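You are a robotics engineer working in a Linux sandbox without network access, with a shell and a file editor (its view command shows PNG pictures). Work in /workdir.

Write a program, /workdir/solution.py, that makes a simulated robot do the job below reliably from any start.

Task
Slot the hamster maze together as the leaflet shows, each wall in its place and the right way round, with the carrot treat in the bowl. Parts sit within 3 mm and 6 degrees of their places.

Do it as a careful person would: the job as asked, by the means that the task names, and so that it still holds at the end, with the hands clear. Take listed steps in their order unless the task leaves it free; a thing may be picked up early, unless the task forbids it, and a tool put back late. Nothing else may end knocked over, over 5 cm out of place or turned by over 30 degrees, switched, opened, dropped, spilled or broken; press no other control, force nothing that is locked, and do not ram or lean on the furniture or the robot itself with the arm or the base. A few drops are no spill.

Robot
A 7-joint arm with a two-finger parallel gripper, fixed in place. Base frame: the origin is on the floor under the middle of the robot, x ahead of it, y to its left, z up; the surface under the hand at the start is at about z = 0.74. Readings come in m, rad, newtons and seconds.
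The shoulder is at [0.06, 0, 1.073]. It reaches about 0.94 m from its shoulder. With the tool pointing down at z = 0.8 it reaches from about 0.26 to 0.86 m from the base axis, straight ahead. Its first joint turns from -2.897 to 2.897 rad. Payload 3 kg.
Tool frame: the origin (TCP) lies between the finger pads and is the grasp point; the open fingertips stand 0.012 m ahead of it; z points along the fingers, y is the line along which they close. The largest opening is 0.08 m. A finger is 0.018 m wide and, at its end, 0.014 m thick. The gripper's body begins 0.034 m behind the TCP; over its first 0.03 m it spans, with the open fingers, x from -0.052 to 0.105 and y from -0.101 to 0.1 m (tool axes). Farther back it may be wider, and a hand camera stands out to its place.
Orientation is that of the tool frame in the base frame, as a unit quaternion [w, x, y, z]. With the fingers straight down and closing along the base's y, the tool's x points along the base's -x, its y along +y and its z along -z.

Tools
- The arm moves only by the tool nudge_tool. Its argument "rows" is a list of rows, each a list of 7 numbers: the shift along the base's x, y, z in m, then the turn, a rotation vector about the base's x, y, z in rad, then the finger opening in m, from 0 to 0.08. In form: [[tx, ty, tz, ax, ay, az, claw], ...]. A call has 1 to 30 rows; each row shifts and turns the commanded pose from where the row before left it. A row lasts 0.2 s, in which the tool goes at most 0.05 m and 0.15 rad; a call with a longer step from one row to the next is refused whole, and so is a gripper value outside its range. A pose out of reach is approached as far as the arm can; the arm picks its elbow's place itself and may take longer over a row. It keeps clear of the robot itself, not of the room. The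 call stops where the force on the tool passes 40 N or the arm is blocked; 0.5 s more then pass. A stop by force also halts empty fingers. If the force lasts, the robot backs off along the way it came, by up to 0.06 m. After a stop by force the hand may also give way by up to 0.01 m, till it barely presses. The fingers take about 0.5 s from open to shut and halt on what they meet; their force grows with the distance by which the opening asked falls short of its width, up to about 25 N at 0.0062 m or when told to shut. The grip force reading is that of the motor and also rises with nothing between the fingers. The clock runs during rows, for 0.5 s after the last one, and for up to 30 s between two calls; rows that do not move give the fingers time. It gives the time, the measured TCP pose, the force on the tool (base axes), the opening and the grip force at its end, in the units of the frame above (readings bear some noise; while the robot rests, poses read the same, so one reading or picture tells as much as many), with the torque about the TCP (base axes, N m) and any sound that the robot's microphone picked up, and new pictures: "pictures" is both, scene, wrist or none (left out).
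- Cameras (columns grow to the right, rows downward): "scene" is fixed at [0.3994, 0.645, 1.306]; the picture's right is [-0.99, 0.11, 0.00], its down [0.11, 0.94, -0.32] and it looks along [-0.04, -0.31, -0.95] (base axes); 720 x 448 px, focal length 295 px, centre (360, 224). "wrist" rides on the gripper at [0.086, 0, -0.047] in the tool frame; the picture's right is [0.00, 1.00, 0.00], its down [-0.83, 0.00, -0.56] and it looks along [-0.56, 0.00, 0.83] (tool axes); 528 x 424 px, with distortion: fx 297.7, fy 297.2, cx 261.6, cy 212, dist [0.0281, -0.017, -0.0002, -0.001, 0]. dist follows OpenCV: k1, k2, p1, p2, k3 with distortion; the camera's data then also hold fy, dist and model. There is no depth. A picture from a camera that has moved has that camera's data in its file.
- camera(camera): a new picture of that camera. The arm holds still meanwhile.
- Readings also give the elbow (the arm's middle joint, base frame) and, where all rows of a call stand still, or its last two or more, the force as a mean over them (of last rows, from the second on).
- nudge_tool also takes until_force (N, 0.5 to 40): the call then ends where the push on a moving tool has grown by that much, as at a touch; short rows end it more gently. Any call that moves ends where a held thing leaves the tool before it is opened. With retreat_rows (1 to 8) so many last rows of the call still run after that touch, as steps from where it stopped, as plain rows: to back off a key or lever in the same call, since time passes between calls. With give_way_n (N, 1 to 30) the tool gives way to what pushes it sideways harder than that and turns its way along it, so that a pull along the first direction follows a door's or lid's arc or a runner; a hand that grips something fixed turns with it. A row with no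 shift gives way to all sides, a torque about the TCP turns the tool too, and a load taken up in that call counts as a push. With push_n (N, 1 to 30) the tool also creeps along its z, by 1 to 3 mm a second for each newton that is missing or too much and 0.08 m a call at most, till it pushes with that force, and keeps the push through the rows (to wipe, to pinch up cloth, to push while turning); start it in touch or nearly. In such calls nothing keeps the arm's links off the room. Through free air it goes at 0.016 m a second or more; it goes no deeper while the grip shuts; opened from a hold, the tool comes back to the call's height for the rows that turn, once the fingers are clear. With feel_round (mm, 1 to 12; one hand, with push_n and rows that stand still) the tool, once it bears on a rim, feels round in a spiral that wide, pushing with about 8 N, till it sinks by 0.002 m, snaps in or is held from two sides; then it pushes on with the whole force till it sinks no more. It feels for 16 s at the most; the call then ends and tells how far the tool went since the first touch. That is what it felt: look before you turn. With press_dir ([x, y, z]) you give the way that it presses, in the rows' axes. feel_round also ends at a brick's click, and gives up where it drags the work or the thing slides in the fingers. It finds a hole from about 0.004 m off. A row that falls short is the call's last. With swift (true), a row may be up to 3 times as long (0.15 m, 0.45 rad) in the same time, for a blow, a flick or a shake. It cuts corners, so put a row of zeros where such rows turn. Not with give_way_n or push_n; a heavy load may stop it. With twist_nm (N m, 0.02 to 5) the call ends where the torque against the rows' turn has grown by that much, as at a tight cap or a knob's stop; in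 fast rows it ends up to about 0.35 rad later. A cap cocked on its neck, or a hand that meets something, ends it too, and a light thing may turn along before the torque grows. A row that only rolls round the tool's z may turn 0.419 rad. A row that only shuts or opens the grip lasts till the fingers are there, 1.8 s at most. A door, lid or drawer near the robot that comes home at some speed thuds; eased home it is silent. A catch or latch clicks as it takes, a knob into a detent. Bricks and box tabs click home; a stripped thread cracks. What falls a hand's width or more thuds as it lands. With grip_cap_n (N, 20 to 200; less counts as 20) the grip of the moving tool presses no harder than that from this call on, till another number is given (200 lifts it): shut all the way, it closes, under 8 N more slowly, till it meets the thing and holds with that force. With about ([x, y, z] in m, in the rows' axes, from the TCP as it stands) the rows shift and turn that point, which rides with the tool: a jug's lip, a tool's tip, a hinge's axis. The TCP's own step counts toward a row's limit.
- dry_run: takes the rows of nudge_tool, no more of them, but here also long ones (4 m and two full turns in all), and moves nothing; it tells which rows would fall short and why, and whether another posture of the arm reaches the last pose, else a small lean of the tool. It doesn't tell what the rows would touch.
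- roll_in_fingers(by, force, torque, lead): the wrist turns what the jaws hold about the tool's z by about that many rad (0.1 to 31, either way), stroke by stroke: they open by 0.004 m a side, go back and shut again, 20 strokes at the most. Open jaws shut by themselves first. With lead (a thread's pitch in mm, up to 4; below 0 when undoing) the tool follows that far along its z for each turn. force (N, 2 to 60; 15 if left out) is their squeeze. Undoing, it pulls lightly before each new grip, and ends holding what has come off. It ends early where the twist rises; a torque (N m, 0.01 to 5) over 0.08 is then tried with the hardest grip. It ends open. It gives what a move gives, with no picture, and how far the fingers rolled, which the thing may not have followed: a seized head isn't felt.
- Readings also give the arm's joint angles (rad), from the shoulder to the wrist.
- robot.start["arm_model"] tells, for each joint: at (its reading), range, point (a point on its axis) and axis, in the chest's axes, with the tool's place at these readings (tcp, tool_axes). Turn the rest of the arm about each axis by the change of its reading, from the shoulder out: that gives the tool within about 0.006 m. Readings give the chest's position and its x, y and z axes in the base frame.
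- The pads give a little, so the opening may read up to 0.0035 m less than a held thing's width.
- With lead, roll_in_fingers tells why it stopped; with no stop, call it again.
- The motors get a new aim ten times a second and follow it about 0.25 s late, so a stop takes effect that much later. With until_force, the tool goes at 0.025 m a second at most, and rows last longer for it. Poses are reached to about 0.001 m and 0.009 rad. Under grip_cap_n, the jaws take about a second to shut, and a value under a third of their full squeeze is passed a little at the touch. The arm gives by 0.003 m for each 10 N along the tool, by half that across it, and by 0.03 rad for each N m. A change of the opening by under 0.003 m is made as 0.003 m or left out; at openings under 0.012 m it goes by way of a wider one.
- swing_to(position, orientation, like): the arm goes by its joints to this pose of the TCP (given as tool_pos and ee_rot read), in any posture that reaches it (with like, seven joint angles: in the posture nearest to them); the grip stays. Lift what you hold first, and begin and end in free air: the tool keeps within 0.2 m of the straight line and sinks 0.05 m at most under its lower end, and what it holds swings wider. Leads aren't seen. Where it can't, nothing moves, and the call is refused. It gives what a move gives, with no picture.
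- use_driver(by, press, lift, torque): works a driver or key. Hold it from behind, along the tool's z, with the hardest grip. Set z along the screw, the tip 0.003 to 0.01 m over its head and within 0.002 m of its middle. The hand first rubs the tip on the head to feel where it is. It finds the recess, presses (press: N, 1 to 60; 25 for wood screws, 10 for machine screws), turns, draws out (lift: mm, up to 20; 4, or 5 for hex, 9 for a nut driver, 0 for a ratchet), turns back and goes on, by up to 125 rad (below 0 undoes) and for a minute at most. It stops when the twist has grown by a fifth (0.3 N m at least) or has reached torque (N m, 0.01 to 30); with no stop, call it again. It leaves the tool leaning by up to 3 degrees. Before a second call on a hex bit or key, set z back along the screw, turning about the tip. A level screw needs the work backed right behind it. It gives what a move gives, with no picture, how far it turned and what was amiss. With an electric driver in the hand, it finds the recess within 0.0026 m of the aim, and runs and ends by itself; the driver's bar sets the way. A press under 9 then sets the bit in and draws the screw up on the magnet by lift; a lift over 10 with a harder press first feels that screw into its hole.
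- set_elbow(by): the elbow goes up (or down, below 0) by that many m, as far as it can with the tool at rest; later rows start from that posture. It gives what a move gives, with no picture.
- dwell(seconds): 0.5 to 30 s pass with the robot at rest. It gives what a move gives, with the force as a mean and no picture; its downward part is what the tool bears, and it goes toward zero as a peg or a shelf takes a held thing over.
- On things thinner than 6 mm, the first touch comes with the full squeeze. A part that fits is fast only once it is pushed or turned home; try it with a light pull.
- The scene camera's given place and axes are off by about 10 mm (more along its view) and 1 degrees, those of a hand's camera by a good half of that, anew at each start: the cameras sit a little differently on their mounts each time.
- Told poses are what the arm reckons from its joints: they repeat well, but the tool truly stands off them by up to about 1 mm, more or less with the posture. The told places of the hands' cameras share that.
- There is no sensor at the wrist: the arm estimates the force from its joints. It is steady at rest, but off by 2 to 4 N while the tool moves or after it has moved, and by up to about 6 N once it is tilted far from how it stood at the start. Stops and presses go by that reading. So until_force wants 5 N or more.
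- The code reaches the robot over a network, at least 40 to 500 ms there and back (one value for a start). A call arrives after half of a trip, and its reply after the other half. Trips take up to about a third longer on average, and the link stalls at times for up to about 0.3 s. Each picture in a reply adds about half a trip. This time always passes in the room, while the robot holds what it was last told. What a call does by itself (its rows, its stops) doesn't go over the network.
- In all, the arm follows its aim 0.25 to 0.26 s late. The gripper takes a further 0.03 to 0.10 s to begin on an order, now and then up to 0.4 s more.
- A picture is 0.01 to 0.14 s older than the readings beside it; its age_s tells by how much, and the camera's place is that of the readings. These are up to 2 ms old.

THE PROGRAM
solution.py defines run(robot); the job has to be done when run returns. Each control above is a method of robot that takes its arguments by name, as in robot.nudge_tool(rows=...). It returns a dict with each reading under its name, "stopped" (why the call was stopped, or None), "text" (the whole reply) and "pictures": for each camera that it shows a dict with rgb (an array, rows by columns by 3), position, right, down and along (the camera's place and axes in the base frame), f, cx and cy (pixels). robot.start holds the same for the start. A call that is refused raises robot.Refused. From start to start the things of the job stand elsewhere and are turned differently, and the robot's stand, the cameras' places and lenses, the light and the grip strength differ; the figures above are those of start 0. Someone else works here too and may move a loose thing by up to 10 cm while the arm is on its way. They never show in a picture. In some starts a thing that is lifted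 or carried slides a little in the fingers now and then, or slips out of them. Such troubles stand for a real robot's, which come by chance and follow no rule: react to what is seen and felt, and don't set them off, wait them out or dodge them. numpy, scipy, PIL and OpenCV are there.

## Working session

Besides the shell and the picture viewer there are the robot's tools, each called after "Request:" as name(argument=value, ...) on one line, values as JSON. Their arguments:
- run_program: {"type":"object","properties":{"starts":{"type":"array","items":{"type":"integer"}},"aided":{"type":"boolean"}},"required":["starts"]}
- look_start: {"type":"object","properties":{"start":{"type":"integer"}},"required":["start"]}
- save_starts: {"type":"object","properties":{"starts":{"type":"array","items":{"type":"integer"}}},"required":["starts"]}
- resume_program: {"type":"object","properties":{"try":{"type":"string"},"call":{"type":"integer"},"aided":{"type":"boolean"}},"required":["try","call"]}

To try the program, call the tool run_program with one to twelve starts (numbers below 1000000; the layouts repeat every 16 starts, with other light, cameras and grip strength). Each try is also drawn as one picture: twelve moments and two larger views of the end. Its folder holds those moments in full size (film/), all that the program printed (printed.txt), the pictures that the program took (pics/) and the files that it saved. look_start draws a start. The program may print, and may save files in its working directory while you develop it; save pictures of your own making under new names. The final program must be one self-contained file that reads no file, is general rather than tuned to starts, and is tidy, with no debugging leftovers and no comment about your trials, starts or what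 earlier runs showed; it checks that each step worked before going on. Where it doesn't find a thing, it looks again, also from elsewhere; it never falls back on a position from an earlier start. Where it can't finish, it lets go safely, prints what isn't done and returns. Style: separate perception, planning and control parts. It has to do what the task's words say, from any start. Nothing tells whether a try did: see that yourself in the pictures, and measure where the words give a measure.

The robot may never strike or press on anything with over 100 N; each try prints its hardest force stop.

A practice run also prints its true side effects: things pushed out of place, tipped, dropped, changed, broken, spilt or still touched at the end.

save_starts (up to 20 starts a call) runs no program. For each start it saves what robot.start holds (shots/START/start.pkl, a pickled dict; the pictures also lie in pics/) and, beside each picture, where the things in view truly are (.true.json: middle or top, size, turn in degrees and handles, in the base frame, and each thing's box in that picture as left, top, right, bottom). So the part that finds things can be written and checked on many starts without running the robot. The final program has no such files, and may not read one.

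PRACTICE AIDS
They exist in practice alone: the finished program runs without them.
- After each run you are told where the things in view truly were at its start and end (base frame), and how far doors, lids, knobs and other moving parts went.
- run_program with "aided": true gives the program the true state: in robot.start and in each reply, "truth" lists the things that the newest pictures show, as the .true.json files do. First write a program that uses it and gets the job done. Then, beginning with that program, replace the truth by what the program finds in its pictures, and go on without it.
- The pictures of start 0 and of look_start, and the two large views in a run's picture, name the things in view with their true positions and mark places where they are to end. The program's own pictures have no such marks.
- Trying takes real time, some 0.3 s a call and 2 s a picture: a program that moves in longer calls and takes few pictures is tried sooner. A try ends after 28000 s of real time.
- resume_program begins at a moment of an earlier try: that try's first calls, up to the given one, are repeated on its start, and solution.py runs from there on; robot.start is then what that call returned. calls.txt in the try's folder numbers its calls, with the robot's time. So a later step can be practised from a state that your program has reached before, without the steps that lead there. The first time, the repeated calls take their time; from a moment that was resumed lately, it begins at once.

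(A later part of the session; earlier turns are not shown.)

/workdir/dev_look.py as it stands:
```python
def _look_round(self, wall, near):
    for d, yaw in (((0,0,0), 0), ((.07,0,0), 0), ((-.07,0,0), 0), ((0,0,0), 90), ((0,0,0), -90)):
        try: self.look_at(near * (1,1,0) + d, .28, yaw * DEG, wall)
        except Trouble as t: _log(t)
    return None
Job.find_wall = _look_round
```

```bash
cd /workdir && ls && wc -l src/*.py dev.py dev_look.py
```

```text
build.sh
dev.py
dev_look.py
geo.py
mkres.py
mont.py
old
pics
runs
shots
sol.py
solution.py
src
start0
t_bowl.py
t_bowl2.py
t_held.py
t_lay.py
t_obj.py
t_plan.py
t_post.py
t_post2.py
t_post3.py
t_rail.py
t_reach.py
t_surv.py
tl.py
v
xlib.py
xsetup.py
src/50_plan,60_arm written; xsetup.py = experiment helpers. run 008 (start 15): all 4 long walls + white cross wall went in with vision alignment, low force
groove lateral tolerance ~+-.7mm (rests on top otherwise), x +-2..3; no friction fit; walls pivot in fingers at ~.2Nm; jam = one end on floor top (pressing doesn't help, shift toward low end). Long walls lean up to 2deg after release, cross wall chamfers cope. Vertical stiffness ~2N/mm. joint stick-slip +-.7mm/.25deg so alignment loop limit-cycles
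dry_run reply text: 'every row is in reach' / 'would fall short: ...'
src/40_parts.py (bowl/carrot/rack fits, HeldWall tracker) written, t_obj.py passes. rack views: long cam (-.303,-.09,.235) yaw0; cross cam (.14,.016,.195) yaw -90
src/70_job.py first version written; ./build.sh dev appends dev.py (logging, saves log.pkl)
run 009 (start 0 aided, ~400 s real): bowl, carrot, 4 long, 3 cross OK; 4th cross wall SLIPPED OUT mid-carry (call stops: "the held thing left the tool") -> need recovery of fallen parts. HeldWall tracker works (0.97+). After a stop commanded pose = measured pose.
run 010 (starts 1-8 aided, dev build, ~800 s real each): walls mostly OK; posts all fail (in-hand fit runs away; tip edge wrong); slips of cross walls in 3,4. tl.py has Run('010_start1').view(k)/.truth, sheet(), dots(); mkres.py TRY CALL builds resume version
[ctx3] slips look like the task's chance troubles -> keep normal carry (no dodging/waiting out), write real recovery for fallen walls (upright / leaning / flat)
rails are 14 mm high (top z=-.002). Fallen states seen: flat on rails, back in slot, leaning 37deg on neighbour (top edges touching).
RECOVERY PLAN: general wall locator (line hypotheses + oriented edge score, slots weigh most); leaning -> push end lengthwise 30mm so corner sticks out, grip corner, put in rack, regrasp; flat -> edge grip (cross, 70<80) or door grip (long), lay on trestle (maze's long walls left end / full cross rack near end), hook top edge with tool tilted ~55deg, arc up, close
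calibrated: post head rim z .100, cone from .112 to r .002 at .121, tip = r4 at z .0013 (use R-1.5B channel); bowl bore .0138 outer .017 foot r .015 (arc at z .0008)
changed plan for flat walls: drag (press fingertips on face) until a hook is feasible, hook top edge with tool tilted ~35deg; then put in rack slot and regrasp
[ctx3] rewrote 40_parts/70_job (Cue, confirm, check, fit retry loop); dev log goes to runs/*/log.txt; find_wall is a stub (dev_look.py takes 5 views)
   88 src/10_base.py
  156 src/20_kit.py
  298 src/30_see.py
  352 src/40_parts.py
  218 src/50_plan.py
   75 src/60_arm.py
  290 src/70_job.py
   84 dev.py
    6 dev_look.py
 1567 total
```

```bash
cd /workdir && cat src/10_base.py src/20_kit.py src/30_see.py
```

```text
"""Slots the hamster maze together as its leaflet shows.

Parts of this file: the kit's geometry, perception, planning, control, and the job itself.
Lengths are in m. Poses are 4 x 4 matrices. The board frame has its origin in the middle of the
maze floor's top face, x along the grooves (toward the bowl's seat), y toward the leaflet, z up.
"""
from dataclasses import dataclass
from typing import Callable

import cv2
import numpy as np
from scipy import ndimage
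from scipy.optimize import least_squares, linear_sum_assignment
from scipy.spatial.transform import Rotation

MM = 0.001
DEG = np.pi / 180
EX, EY, EZ = np.eye(3)


class Trouble(Exception):
    """A step did not work."""


def pose(position=(0, 0, 0), rotvec=(0, 0, 0)):
    result = np.eye(4)
    result[:3, :3] = cv2.Rodrigues(np.asarray(rotvec, float))[0]
    result[:3, 3] = position
    return result


def inverse(frame):
    result = np.eye(4)
    result[:3, :3] = frame[:3, :3].T
    result[:3, 3] = -frame[:3, :3].T @ frame[:3, 3]
    return result


def apply(frame, points):
    return np.asarray(points, float) @ frame[:3, :3].T + frame[:3, 3]


def shifted(frame, shift):
    return pose(shift) @ frame


def at_height(frame, z):
    return shifted(frame, EZ * (z - frame[2, 3]))


def turned(frame, rotvec, about):
    return pose(about, rotvec) @ pose(-np.asarray(about)) @ frame


def difference(to, start):
    """The shift and the rotation vector that lead from one pose to another."""
    return to[:3, 3] - start[:3, 3], Rotation.from_matrix(to[:3, :3] @ start[:3, :3].T).as_rotvec()


def unit(vectors):
    return vectors / np.maximum(np.linalg.norm(vectors, axis=-1, keepdims=True), 1e-12)


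@dataclass
class Box:
    frame: np.ndarray
    half: np.ndarray

    @staticmethod
    def between(low, high, frame=np.eye(4)):
        low, high = np.asarray(low, float), np.asarray(high, float)
        return Box(frame @ pose((low + high) / 2), np.abs(high - low) / 2)

    def distance(self, points):
        """Signed distance of the points from the box."""
        over = np.abs(apply(inverse(self.frame), points)) - self.half
        return np.linalg.norm(np.maximum(over, 0), axis=-1) + np.minimum(over.max(axis=-1), 0)

    def hides(self, eye, points):
        """Which of the sight lines from the eye to the points pass through the box."""
        back = inverse(self.frame)
        eye = apply(back, eye)
        ray = apply(back, points) - eye + 1e-12
        a, b = (-self.half - eye) / ray, (self.half - eye) / ray
        enter, leave = np.minimum(a, b).max(axis=-1), np.maximum(a, b).min(axis=-1)
        return (enter < leave) & (enter < 1) & (leave > 0)


# ----------------------------------------------------------------------------------------------
# The kit and the hand
# ----------------------------------------------------------------------------------------------

TABLE_HEIGHT = 0.74
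TABLE_Z, BOARD_Z, SEAT_Z, RAIL_Z = -0.025, -0.016, -0.012, -0.002
FLOOR_HALF = (0.141, 0.121)
BOARD_LOW, BOARD_HIGH = (-0.440, -0.179), (0.400, 0.151)
GROOVE_Y = (-0.079, -0.019, 0.041, 0.101)
GROOVE_HALF = (0.1333, 0.0022)
RAIL_SIDES = (0.0022, 0.0082)
BOWL_SEAT, BOWL_SEAT_RADIUS = (0.090, -0.049), 0.0153
POST_HOLES, POST_HOLE_RADIUS = {"green": (-0.126, -0.109), "red": (0.090, -0.109)}, 0.0042

MOUNT = np.array([[0, -0.8270, -0.5622, 0.0858],
                  [1, 0, 0, 0],
                  [0, -0.5622, 0.8270, -0.0478],
                  [0, 0, 0, 1]])


def finger_boxes(tool, gap, margin=0.0):
    """The fingers, which widen from their pads toward the hand."""
    boxes = []
    for side in (-1, 1):
        for outer, half_width, back, front in ((0.015, 0.009, -0.008, 0.012), (0.021, 0.0105, -0.018, -0.008),
                                               (0.028, 0.0105, -0.045, -0.018)):
            boxes.append(Box.between((-half_width - margin, side * (gap / 2 - margin), back - margin),
                                     (half_width + margin, side * (gap / 2 + outer + margin), front + margin), tool))
    return boxes


THICKNESS = 0.004
BOWL_RADIUS, BOWL_BORE, BOWL_FOOT, BOWL_HEIGHT = 0.017, 0.0138, 0.015, 0.027
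CARROT_SIDE = 0.015
POST_HEIGHT, POST_RADIUS, POST_HEAD_RADIUS, POST_HEAD_SPAN = 0.121, 0.004, 0.008, (0.100, 0.112)
POST_HEAD_Z = np.mean(POST_HEAD_SPAN)

# Each paint as the logarithms of red to green and of blue to green.
PAINTS = {"blue": (-0.74, 0.51), "green": (-0.72, -0.67), "brown": (0.29, -0.66), "yellow": (0.35, -2.1),
          "white": (0.07, -0.13), "pink": (0.5, 0.02), "red": (1.6, -0.3)}


@dataclass(frozen=True)
class WallShape:
    """A wall's own frame: origin in the middle of its lower edge, x along it, z up."""
    half: float
    height: float
    slots: tuple
    slot_span: tuple
    bays: tuple
    door_height: float
    rail_half: float


LONG = WallShape(0.133, 0.082, (-0.12, -0.06, 0.0, 0.06, 0.12), (0.042, 0.082), (-0.09, -0.03, 0.03, 0.09), 0.050, 0.125)
CROSS = WallShape(0.103, 0.070, (-0.09, -0.03, 0.03, 0.09), (0.0, 0.030), (-0.06, 0.0, 0.06), 0.038, 0.100)
RACKS = {LONG: [pose((-0.303, y, BOARD_Z)) for y in (-0.039, 0.011, 0.061, 0.111)],
         CROSS: [pose((x, 0.016, BOARD_Z), 90 * DEG * EZ) for x in (0.185, 0.230, 0.275, 0.320, 0.365)]}
POST_STANDS = [pose((x, -0.109, BOARD_Z)) for x in (-0.360, -0.300)]


class Part:
    """A loose part. All its poses are in the board frame.

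    `home` is where it belongs and `entry` how far it travels down into that place. `frame` is where it was last
    seen, or None while it is lost, and `rest` the place in a rack or stand that it came from. `middle` is a point
    in its own frame.
    """

    entry = -SEAT_Z

    def __init__(self, name, home):
        self.name, self.home = name, home
        self.frame = self.rest = None


class Bowl(Part):
    width, middle = 2 * BOWL_RADIUS, EZ * BOWL_HEIGHT / 2

    def boxes(self, frame):
        return [Box.between((-BOWL_FOOT, -BOWL_FOOT, 0), (BOWL_FOOT, BOWL_FOOT, BOWL_HEIGHT),
                            frame @ pose(rotvec=turn * EZ)) for turn in (0, 45 * DEG)]


class Carrot(Part):
    width, middle, entry = CARROT_SIDE, np.zeros(3), 0.006

    def boxes(self, frame):
        return [Box(frame, np.full(3, CARROT_SIDE / 2))]


class Post(Part):
    width, middle = 2 * POST_HEAD_RADIUS, EZ * POST_HEIGHT / 2

    def __init__(self, colour):
        super().__init__(f"{colour} post", pose((*POST_HOLES[colour], SEAT_Z)))
        self.colour = colour

    def boxes(self, frame):
        neck = POST_HEAD_SPAN[0]
        return [Box.between((-r, -r, low), (r, r, high), frame)
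                for r, low, high in ((POST_RADIUS, 0, neck), (POST_HEAD_RADIUS, neck, POST_HEIGHT))]


class Wall(Part):
    width = THICKNESS

    def __init__(self, colour, shape, line, doors=()):
        """`line` counts the grooves from the posts' side, or the long walls' slots from the left."""
        home = (pose((0, GROOVE_Y[line], SEAT_Z)) if shape is LONG else
                pose((LONG.slots[line], np.mean(GROOVE_Y), 0), 90 * DEG * EZ))
        super().__init__(f"{colour} {'long' if shape is LONG else 'cross'} wall", home)
        self.colour, self.shape, self.middle = colour, shape, EZ * shape.height / 2
        self.entry = -SEAT_Z if shape is LONG else SEAT_Z + LONG.height
        self.doors = np.array([bay in doors for bay in range(len(shape.bays))])
        self.symmetric = np.array_equal(self.doors, self.doors[::-1])

    def boxes(self, frame):
        return [wall_box(self.shape, frame)]


def wall_box(shape, frame, margin=0.0):
    return Box.between((-shape.half - margin, -THICKNESS / 2 - margin, 0),
                       (shape.half + margin, THICKNESS / 2 + margin, shape.height + margin), frame)


def leaflet_parts():
    """The parts in the order of the leaflet's steps 2 to 7."""
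    return [Bowl("bowl", pose((*BOWL_SEAT, SEAT_Z))), Carrot("carrot", pose((*BOWL_SEAT, SEAT_Z + BOWL_HEIGHT + 0.002))),
            Wall("blue", LONG, 2, (0, 2)), Wall("brown", LONG, 3),
            Wall("green", LONG, 0, (0,)), Wall("yellow", LONG, 1, (1, 3)),
            Wall("white", CROSS, 2, (0, 2)), Wall("red", CROSS, 1, (0, 1, 2)), Wall("brown", CROSS, 0),
            Wall("brown", CROSS, 4), Wall("pink", CROSS, 3, (1, 2)),
            Post("red"), Post("green")]


def fixed_boxes():
    """The table, the board, the maze floor, the racks' rails and the posts' stands."""
    boxes = [Box.between((-0.7, -0.24, -0.1), (0.7, 0.5, TABLE_Z)),
             Box.between((*BOARD_LOW, -0.1), (*BOARD_HIGH, BOARD_Z)),
             Box.between((-FLOOR_HALF[0], -FLOOR_HALF[1], -0.1), (*FLOOR_HALF, 0))]
    boxes += [Box.between((-shape.rail_half, -RAIL_SIDES[1], 0), (shape.rail_half, RAIL_SIDES[1], RAIL_Z - BOARD_Z), frame)
              for shape, frames in RACKS.items() for frame in frames]
    return boxes + [Box.between((-0.010, -0.010, 0), (0.010, 0.010, RAIL_Z - BOARD_Z), frame) for frame in POST_STANDS]


def ground_level(point):
    if np.all(np.abs(point[:2]) < FLOOR_HALF):
        return 0.0
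    return BOARD_Z if np.all((point[:2] > BOARD_LOW) & (point[:2] < BOARD_HIGH)) else TABLE_Z


def tilt(frame):
    return np.arccos(np.clip(frame[2, 2], -1, 1))


# ----------------------------------------------------------------------------------------------
# Perception
# ----------------------------------------------------------------------------------------------

class Picture:
    """A picture with its lens, the told pose of its camera (base frame) and the finger opening at the time."""

    def __init__(self, data, gap):
        self.rgb = np.asarray(data["rgb"], np.float32)
        self.size = np.array(self.rgb.shape[1::-1])
        self.focal = np.array([data["f"], data.get("fy", data["f"])], float)
        self.centre = np.array([data["cx"], data["cy"]], float)
        self.dist = np.array(data.get("dist", np.zeros(5)), float)
        axes = Rotation.from_matrix(np.array([data["right"], data["down"], data["along"]]).T)
        self.told = pose(data["position"], axes.as_rotvec())
        self.gap = gap

    def project(self, eye, points):
        """Pixels of the points, for the camera pose `eye` given in the points' frame."""
        local = apply(inverse(eye), points)
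        depth = np.maximum(local[..., 2], 1e-4)
        x, y = local[..., 0] / depth, local[..., 1] / depth
        r2 = np.minimum(x * x + y * y, 2.0)
        k1, k2, p1, p2, k3 = self.dist
        gain = 1 + r2 * (k1 + r2 * (k2 + r2 * k3))
        flat = np.stack([x * gain + 2 * p1 * x * y + p2 * (r2 + 2 * x * x),
                         y * gain + 2 * p2 * x * y + p1 * (r2 + 2 * y * y)], axis=-1)
        return np.where(x[..., None] ** 2 + y[..., None] ** 2 < 9, flat * self.focal + self.centre, -1e4)

    def rays(self, eye, pixels):
        flat = (np.asarray(pixels, float).reshape(-1, 1, 2) - self.centre) / self.focal
        flat = cv2.undistortPoints(flat, np.eye(3), self.dist).reshape(-1, 2)
        return unit(np.c_[flat, np.ones(len(flat))]) @ eye[:3, :3].T

    def on_level(self, eye, pixels, z):
        rays = self.rays(eye, pixels)
        return eye[:3, 3] + rays * ((z - eye[2, 3]) / np.minimum(rays[:, 2:], -1e-3))

    def contains(self, pixels, border=0):
        return np.all((pixels >= border) & (pixels <= self.size - 1 - border), axis=-1)


def tool_pose(reply):
    w, x, y, z = reply["ee_rot"]
    return pose(reply["tool_pos"], Rotation.from_quat([x, y, z, w]).as_rotvec())


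def sample(image, pixels):
    """Interpolated values of an image at a 2-D array of pixels."""
    pixels = pixels.astype(np.float32)
    return cv2.remap(image, pixels[..., 0], pixels[..., 1], cv2.INTER_CUBIC, borderMode=cv2.BORDER_REPLICATE)


def hidden(boxes, eye, points):
    result = np.zeros(np.shape(points)[:-1], bool)
    for box in boxes:
        result |= box.hides(eye[:3, 3], points)
    return result


@dataclass
class Outline:
    """Points on edges, each with the edge's direction and the way toward its stronger side."""
    points: np.ndarray
    along: np.ndarray
    toward: np.ndarray

    @staticmethod
    def line(start, end, toward, count):
        start, end = np.asarray(start, float), np.asarray(end, float)
        points = start + np.outer((np.arange(count) + 0.5) / count, end - start)
        return Outline(points, np.tile(unit(end - start), (count, 1)), np.tile(toward, (count, 1)))

    @staticmethod
    def circle(centre, radius, count, outward=1):
        angle = np.arange(count) * 2 * np.pi / count
        radial = np.c_[np.cos(angle), np.sin(angle), np.zeros(count)]
        return Outline(np.asarray(centre) + radius * radial, np.cross(EZ, radial), outward * radial)

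    @staticmethod
    def join(parts):
        return Outline(*(np.vstack([getattr(p, name) for p in parts]) for name in ("points", "along", "toward")))

    def only(self, keep):
        return Outline(self.points[keep], self.along[keep], self.toward[keep])


class Edges:
    """Where the edges of an outline are found in a picture, within `reach` pixels of where they are expected."""

    STEP = 0.5

    def __init__(self, picture, image, eye, outline, reach, contrast):
        outline = outline.only(picture.contains(picture.project(eye, outline.points), 4))
        self.picture, self.sought = picture, len(outline.points)
        self.points, self.pixels, self.normals = np.zeros((0, 3)), np.zeros((0, 2)), np.zeros((0, 2))
        if not self.sought:
            return
        pixels = picture.project(eye, outline.points)
        along = unit(picture.project(eye, outline.points + 1e-4 * outline.along) - pixels)
        normals = along[:, ::-1] * (1, -1)
        side = picture.project(eye, outline.points + 1e-4 * outline.toward) - pixels
        normals *= np.where(np.sum(normals * side, axis=1) < 0, -1, 1)[:, None]
        offsets = np.arange(-reach - 2, reach + 2.01, self.STEP)
        line = pixels[:, None] + offsets[:, None] * normals[:, None]
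        profile = np.mean([sample(image, line + k * along[:, None]) for k in (-1, 0, 1)], axis=0)
        slope = ndimage.gaussian_filter1d(profile, 1.2, axis=1, order=1, mode="nearest") / self.STEP
        if slope.ndim == 3:
            slope = np.linalg.norm(slope, axis=2)
        peak = 3 + np.argmax((slope * np.exp(-0.35 * (offsets / reach) ** 2))[:, 3:-3], axis=1)
        before, top, after = (slope[np.arange(len(peak)), peak + k] for k in (-1, 0, 1))
        found = (top > contrast) & (top >= before) & (top >= after)
        offset = offsets[peak] + self.STEP * 0.5 * (after - before) / np.maximum(2 * top - before - after, 1e-9)
        self.points, self.normals = outline.points[found], normals[found]
        self.pixels = (pixels + offset[:, None] * normals)[found]

    def misses(self, eye):
        """How many pixels the outline lies off the found edges, for a camera pose in the outline's frame."""
        return np.sum((self.picture.project(eye, self.points) - self.pixels) * self.normals, axis=1)

    def share(self, eye, within=1.0):
        return np.sum(np.abs(self.misses(eye)) < within) / max(self.sought, 1)


def robust_fit(misses, start, spread, scale):
    """The parameters that fit the misses (pixels) best, against outliers; each is expected within `spread` of 0."""
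    spread = np.asarray(spread, float)

    def residuals(scaled):
        miss = misses(scaled * spread)
        return np.r_[np.sign(miss) * np.sqrt(np.log1p((miss / scale) ** 2)), scaled]

    return least_squares(residuals, np.asarray(start) / spread, method="lm", max_nfev=25 * len(spread)).x * spread


def floor_outline(eye):
    """The edges of the maze floor that stand out against something darker from this camera pose."""
    parts = []
    (hx, hy), (gx, gy) = FLOOR_HALF, GROOVE_HALF
    for side in (-1, 1):
        if side * eye[0, 3] < hx:
            parts.append(Outline.line((side * hx, -hy, 0), (side * hx, hy, 0), -side * EX, 40))
        if side * eye[1, 3] < hy:
            parts.append(Outline.line((-hx, side * hy, 0), (hx, side * hy, 0), -side * EY, 30))
        for y in GROOVE_Y:
            parts.append(Outline.line((-gx, y + side * gy, 0), (gx, y + side * gy, 0), side * EY, 24))
            parts.append(Outline.line((side * gx, y - gy / 4, 0), (side * gx, y + gy / 4, 0), side * EX, 2))
    parts += [Outline.circle((*hole, 0), POST_HOLE_RADIUS, 10) for hole in POST_HOLES.values()]
    parts.append(Outline.circle((*BOWL_SEAT, 0), BOWL_SEAT_RADIUS, 24))
    return Outline.join(parts)


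def rail_outline():
    """The edges of the rails' top faces."""
    parts = []
    for shape, frames in RACKS.items():
        for frame in frames:
            half, z, (along, across) = shape.rail_half, RAIL_Z - BOARD_Z, frame[:3, :2].T
            for side in (-1, 1):
                for y, inward in zip(side * np.array(RAIL_SIDES), (side, -side)):
                    parts.append(Outline.line(*apply(frame, [(-half, y, z), (half, y, z)]), inward * across, 8))
                for end in (-1, 1):
                    parts.append(Outline.line(*apply(frame, [(end * half, side * y, z) for y in RAIL_SIDES]), -end * along, 1))
    return Outline.join(parts)


def wood_edges(picture, eye, outline, blockers, reach):
    outline = outline.only(~hidden(blockers, eye, outline.points))
    return Edges(picture, picture.rgb[..., :2].mean(axis=2), eye, outline, reach, 5.0)


def find_board(pictures, tool):
    """A rough pose of the board in the base frame, from its pattern of bare wood and grey-green mat."""
    cell, half = 0.006, 85
    xs, ys = np.arange(-0.8, 1.5, cell), np.arange(-1.4, 1.4, cell)
    grid = np.stack([*np.meshgrid(xs, ys), np.full((len(ys), len(xs)), TABLE_HEIGHT + 0.014)], axis=-1)
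    seen = np.zeros(grid.shape[:2], np.float32)
    for picture in pictures:
        red, _, blue = cv2.split(cv2.GaussianBlur(picture.rgb, (0, 0), 1.0))
        pixels = picture.project(picture.told, grid)
        valid = picture.contains(pixels)
        valid[valid] = ~hidden(finger_boxes(tool, picture.gap, 0.006), picture.told, grid[valid])
        valid = valid.astype(np.float32)
        wood = sample((red - blue) / (red + blue + 60) + 0.15 * np.log(red + 20), pixels) * valid
        around = cv2.GaussianBlur(wood, (0, 0), 8) / (cv2.GaussianBlur(valid, (0, 0), 8) + 1e-3)
        seen += np.clip((wood - around) / 0.08, -1, 1) * valid

    def within(points, low, high, margin=0.0):
        return np.all((points[..., :2] > np.subtract(low, margin)) & (points[..., :2] < np.add(high, margin)), axis=-1)

    steps = np.arange(-half, half + 1) * cell
    patch = np.stack([*np.meshgrid(steps, steps), np.zeros((len(steps),) * 2)], axis=-1)
    middles = grid[half:-half, half:-half, :2]
    best_score, best = -np.inf, None
    for yaw in np.arange(0, 360, 3) * DEG:
        local = apply(pose(rotvec=-yaw * EZ), patch)
        pattern = within(local, BOARD_LOW, BOARD_HIGH, 0.035) - 2.0 * within(local, BOARD_LOW, BOARD_HIGH)
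        pattern[(np.abs(local[..., 0]) > 0.17) & (local[..., 1] > -0.08)] = 0
        pattern[within(local, np.negative(FLOOR_HALF), FLOOR_HALF)] = 1
        score = cv2.matchTemplate(seen, pattern.astype(np.float32), cv2.TM_CCORR)
        row, column = np.unravel_index(np.argmax(score), score.shape)
        if score[row, column] > best_score:
            best_score, best = score[row, column], pose((*middles[row, column], TABLE_HEIGHT - TABLE_Z), yaw * EZ)
    return best


def match_floor(picture, board):
    """Sharpens a rough board pose by the floor's grooves. Returns the pose and how alike they look (up to 1)."""
    cell = 0.0015
    xs, ys = np.arange(-104, 105) * cell, np.arange(-92, 93) * cell
    x, y = np.meshgrid(xs, ys)
    pattern = (np.abs(x) < FLOOR_HALF[0]) & (np.abs(y) < FLOOR_HALF[1])
    for groove in GROOVE_Y:
        pattern &= (np.abs(y - groove) > GROOVE_HALF[1]) | (np.abs(x) > GROOVE_HALF[0])

    def detail(image):
        return cv2.GaussianBlur(image, (0, 0), 1.2) - cv2.GaussianBlur(image, (0, 0), 8)

    pattern, play = detail(pattern.astype(np.float32)), 50
    wide = np.meshgrid(np.arange(-104 - play, 105 + play) * cell, np.arange(-92 - play, 93 + play) * cell)
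    grid = np.stack([*wide, np.zeros_like(wide[0])], axis=-1)
    best_score, best = -np.inf, board
    for yaw in np.arange(-10, 10.1, 1.0) * DEG:
        frame = board @ pose(rotvec=yaw * EZ)
        flat = sample(picture.rgb[..., 0].copy(), picture.project(inverse(frame) @ picture.told, grid))
        _, score, _, (column, row) = cv2.minMaxLoc(cv2.matchTemplate(detail(flat), pattern, cv2.TM_CCOEFF_NORMED))
        if score > best_score:
            best_score, best = score, frame @ pose(((column - play) * cell, (row - play) * cell, 0))
    return best, best_score


class Survey:
    """Where the board stands, and how the wrist camera truly sits on its mount."""

    def __init__(self, pictures, board, blockers):
        def eyes(p):
            self.board, self.mount = board @ pose(p[:3], p[3:6]), MOUNT @ pose(p[6:9], p[9:12])
            return [self.tool(picture) @ self.mount for picture in pictures]

        fit = np.zeros(13)
        spread = [0.02, 0.02, 0.002, 0.001, 0.001, 0.05] + [0.004] * 3 + [0.012] * 3 + [0.3]
        for reach, scale in ((16, 4.0), (8, 2.0), (3, 0.7), (2, 0.5)):
            edges = [wood_edges(picture, eye, floor_outline(eye),
                                blockers + finger_boxes(self.tool(picture), picture.gap, 0.004), reach)
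                     for picture, eye in zip(pictures, eyes(fit))]
            fit = robust_fit(lambda p: np.concatenate([e.misses(eye) - p[12] for e, eye in zip(edges, eyes(p))]),
                             fit, spread, scale)
        self.quality = min(e.share(eye, 1.5) for e, eye in zip(edges, eyes(fit)))
        self.edge_bias = fit[12]

    def tool(self, picture):
        """The tool's pose in the board frame when a wrist picture was taken, as the arm reckons it."""
        return inverse(self.board) @ picture.told @ inverse(MOUNT)

    def view(self, picture, blockers):
        tool = self.tool(picture)
        return View(picture, tool, tool @ self.mount, blockers + finger_boxes(tool, picture.gap, 0.001))

    def sighted_tool(self, view):
        """The tool's pose with the arm's own error taken out, as far as floor and rails show in the picture."""
        def corrected(p):
            return shifted(turned(view.tool, p[3:6], view.tool[:3, 3]), p[:3])

        fit = np.zeros(7)
        blockers = [Box(box.frame, box.half + 0.002) for box in view.blockers]
        outline = Outline.join([floor_outline(view.eye), rail_outline()])
        for reach in (4, 2):
            edges = wood_edges(view.picture, corrected(fit) @ self.mount, outline, blockers, reach)
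            fit = robust_fit(lambda p: edges.misses(corrected(p) @ self.mount) - self.edge_bias - p[6],
                             fit, [0.0005] * 3 + [0.001] * 3 + [0.2], 0.5)
        return corrected(fit)

    def sighted(self, view):
        tool = self.sighted_tool(view)
        return View(view.picture, tool, tool @ self.mount, view.blockers)


@dataclass
class View:
    """A wrist picture with the poses of tool and camera in the board frame, and what may block the sight."""
    picture: Picture
    tool: np.ndarray
    eye: np.ndarray
    blockers: list

    def shows(self, points):
        return (self.picture.contains(self.picture.project(self.eye, points), 2)
                & ~hidden(self.blockers, self.eye, points))

    def colours(self, points):
        return sample(self.picture.rgb, self.picture.project(self.eye, points).reshape(1, -1, 2))[0]

    def edges(self, image, frame, outline, reach, contrast):
        """Finds the visible edges of an outline that is given in `frame`."""
        outline = outline.only(~hidden(self.blockers, self.eye, apply(frame, outline.points)))
        return Edges(self.picture, image, inverse(frame) @ self.eye, outline, reach, contrast)
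```

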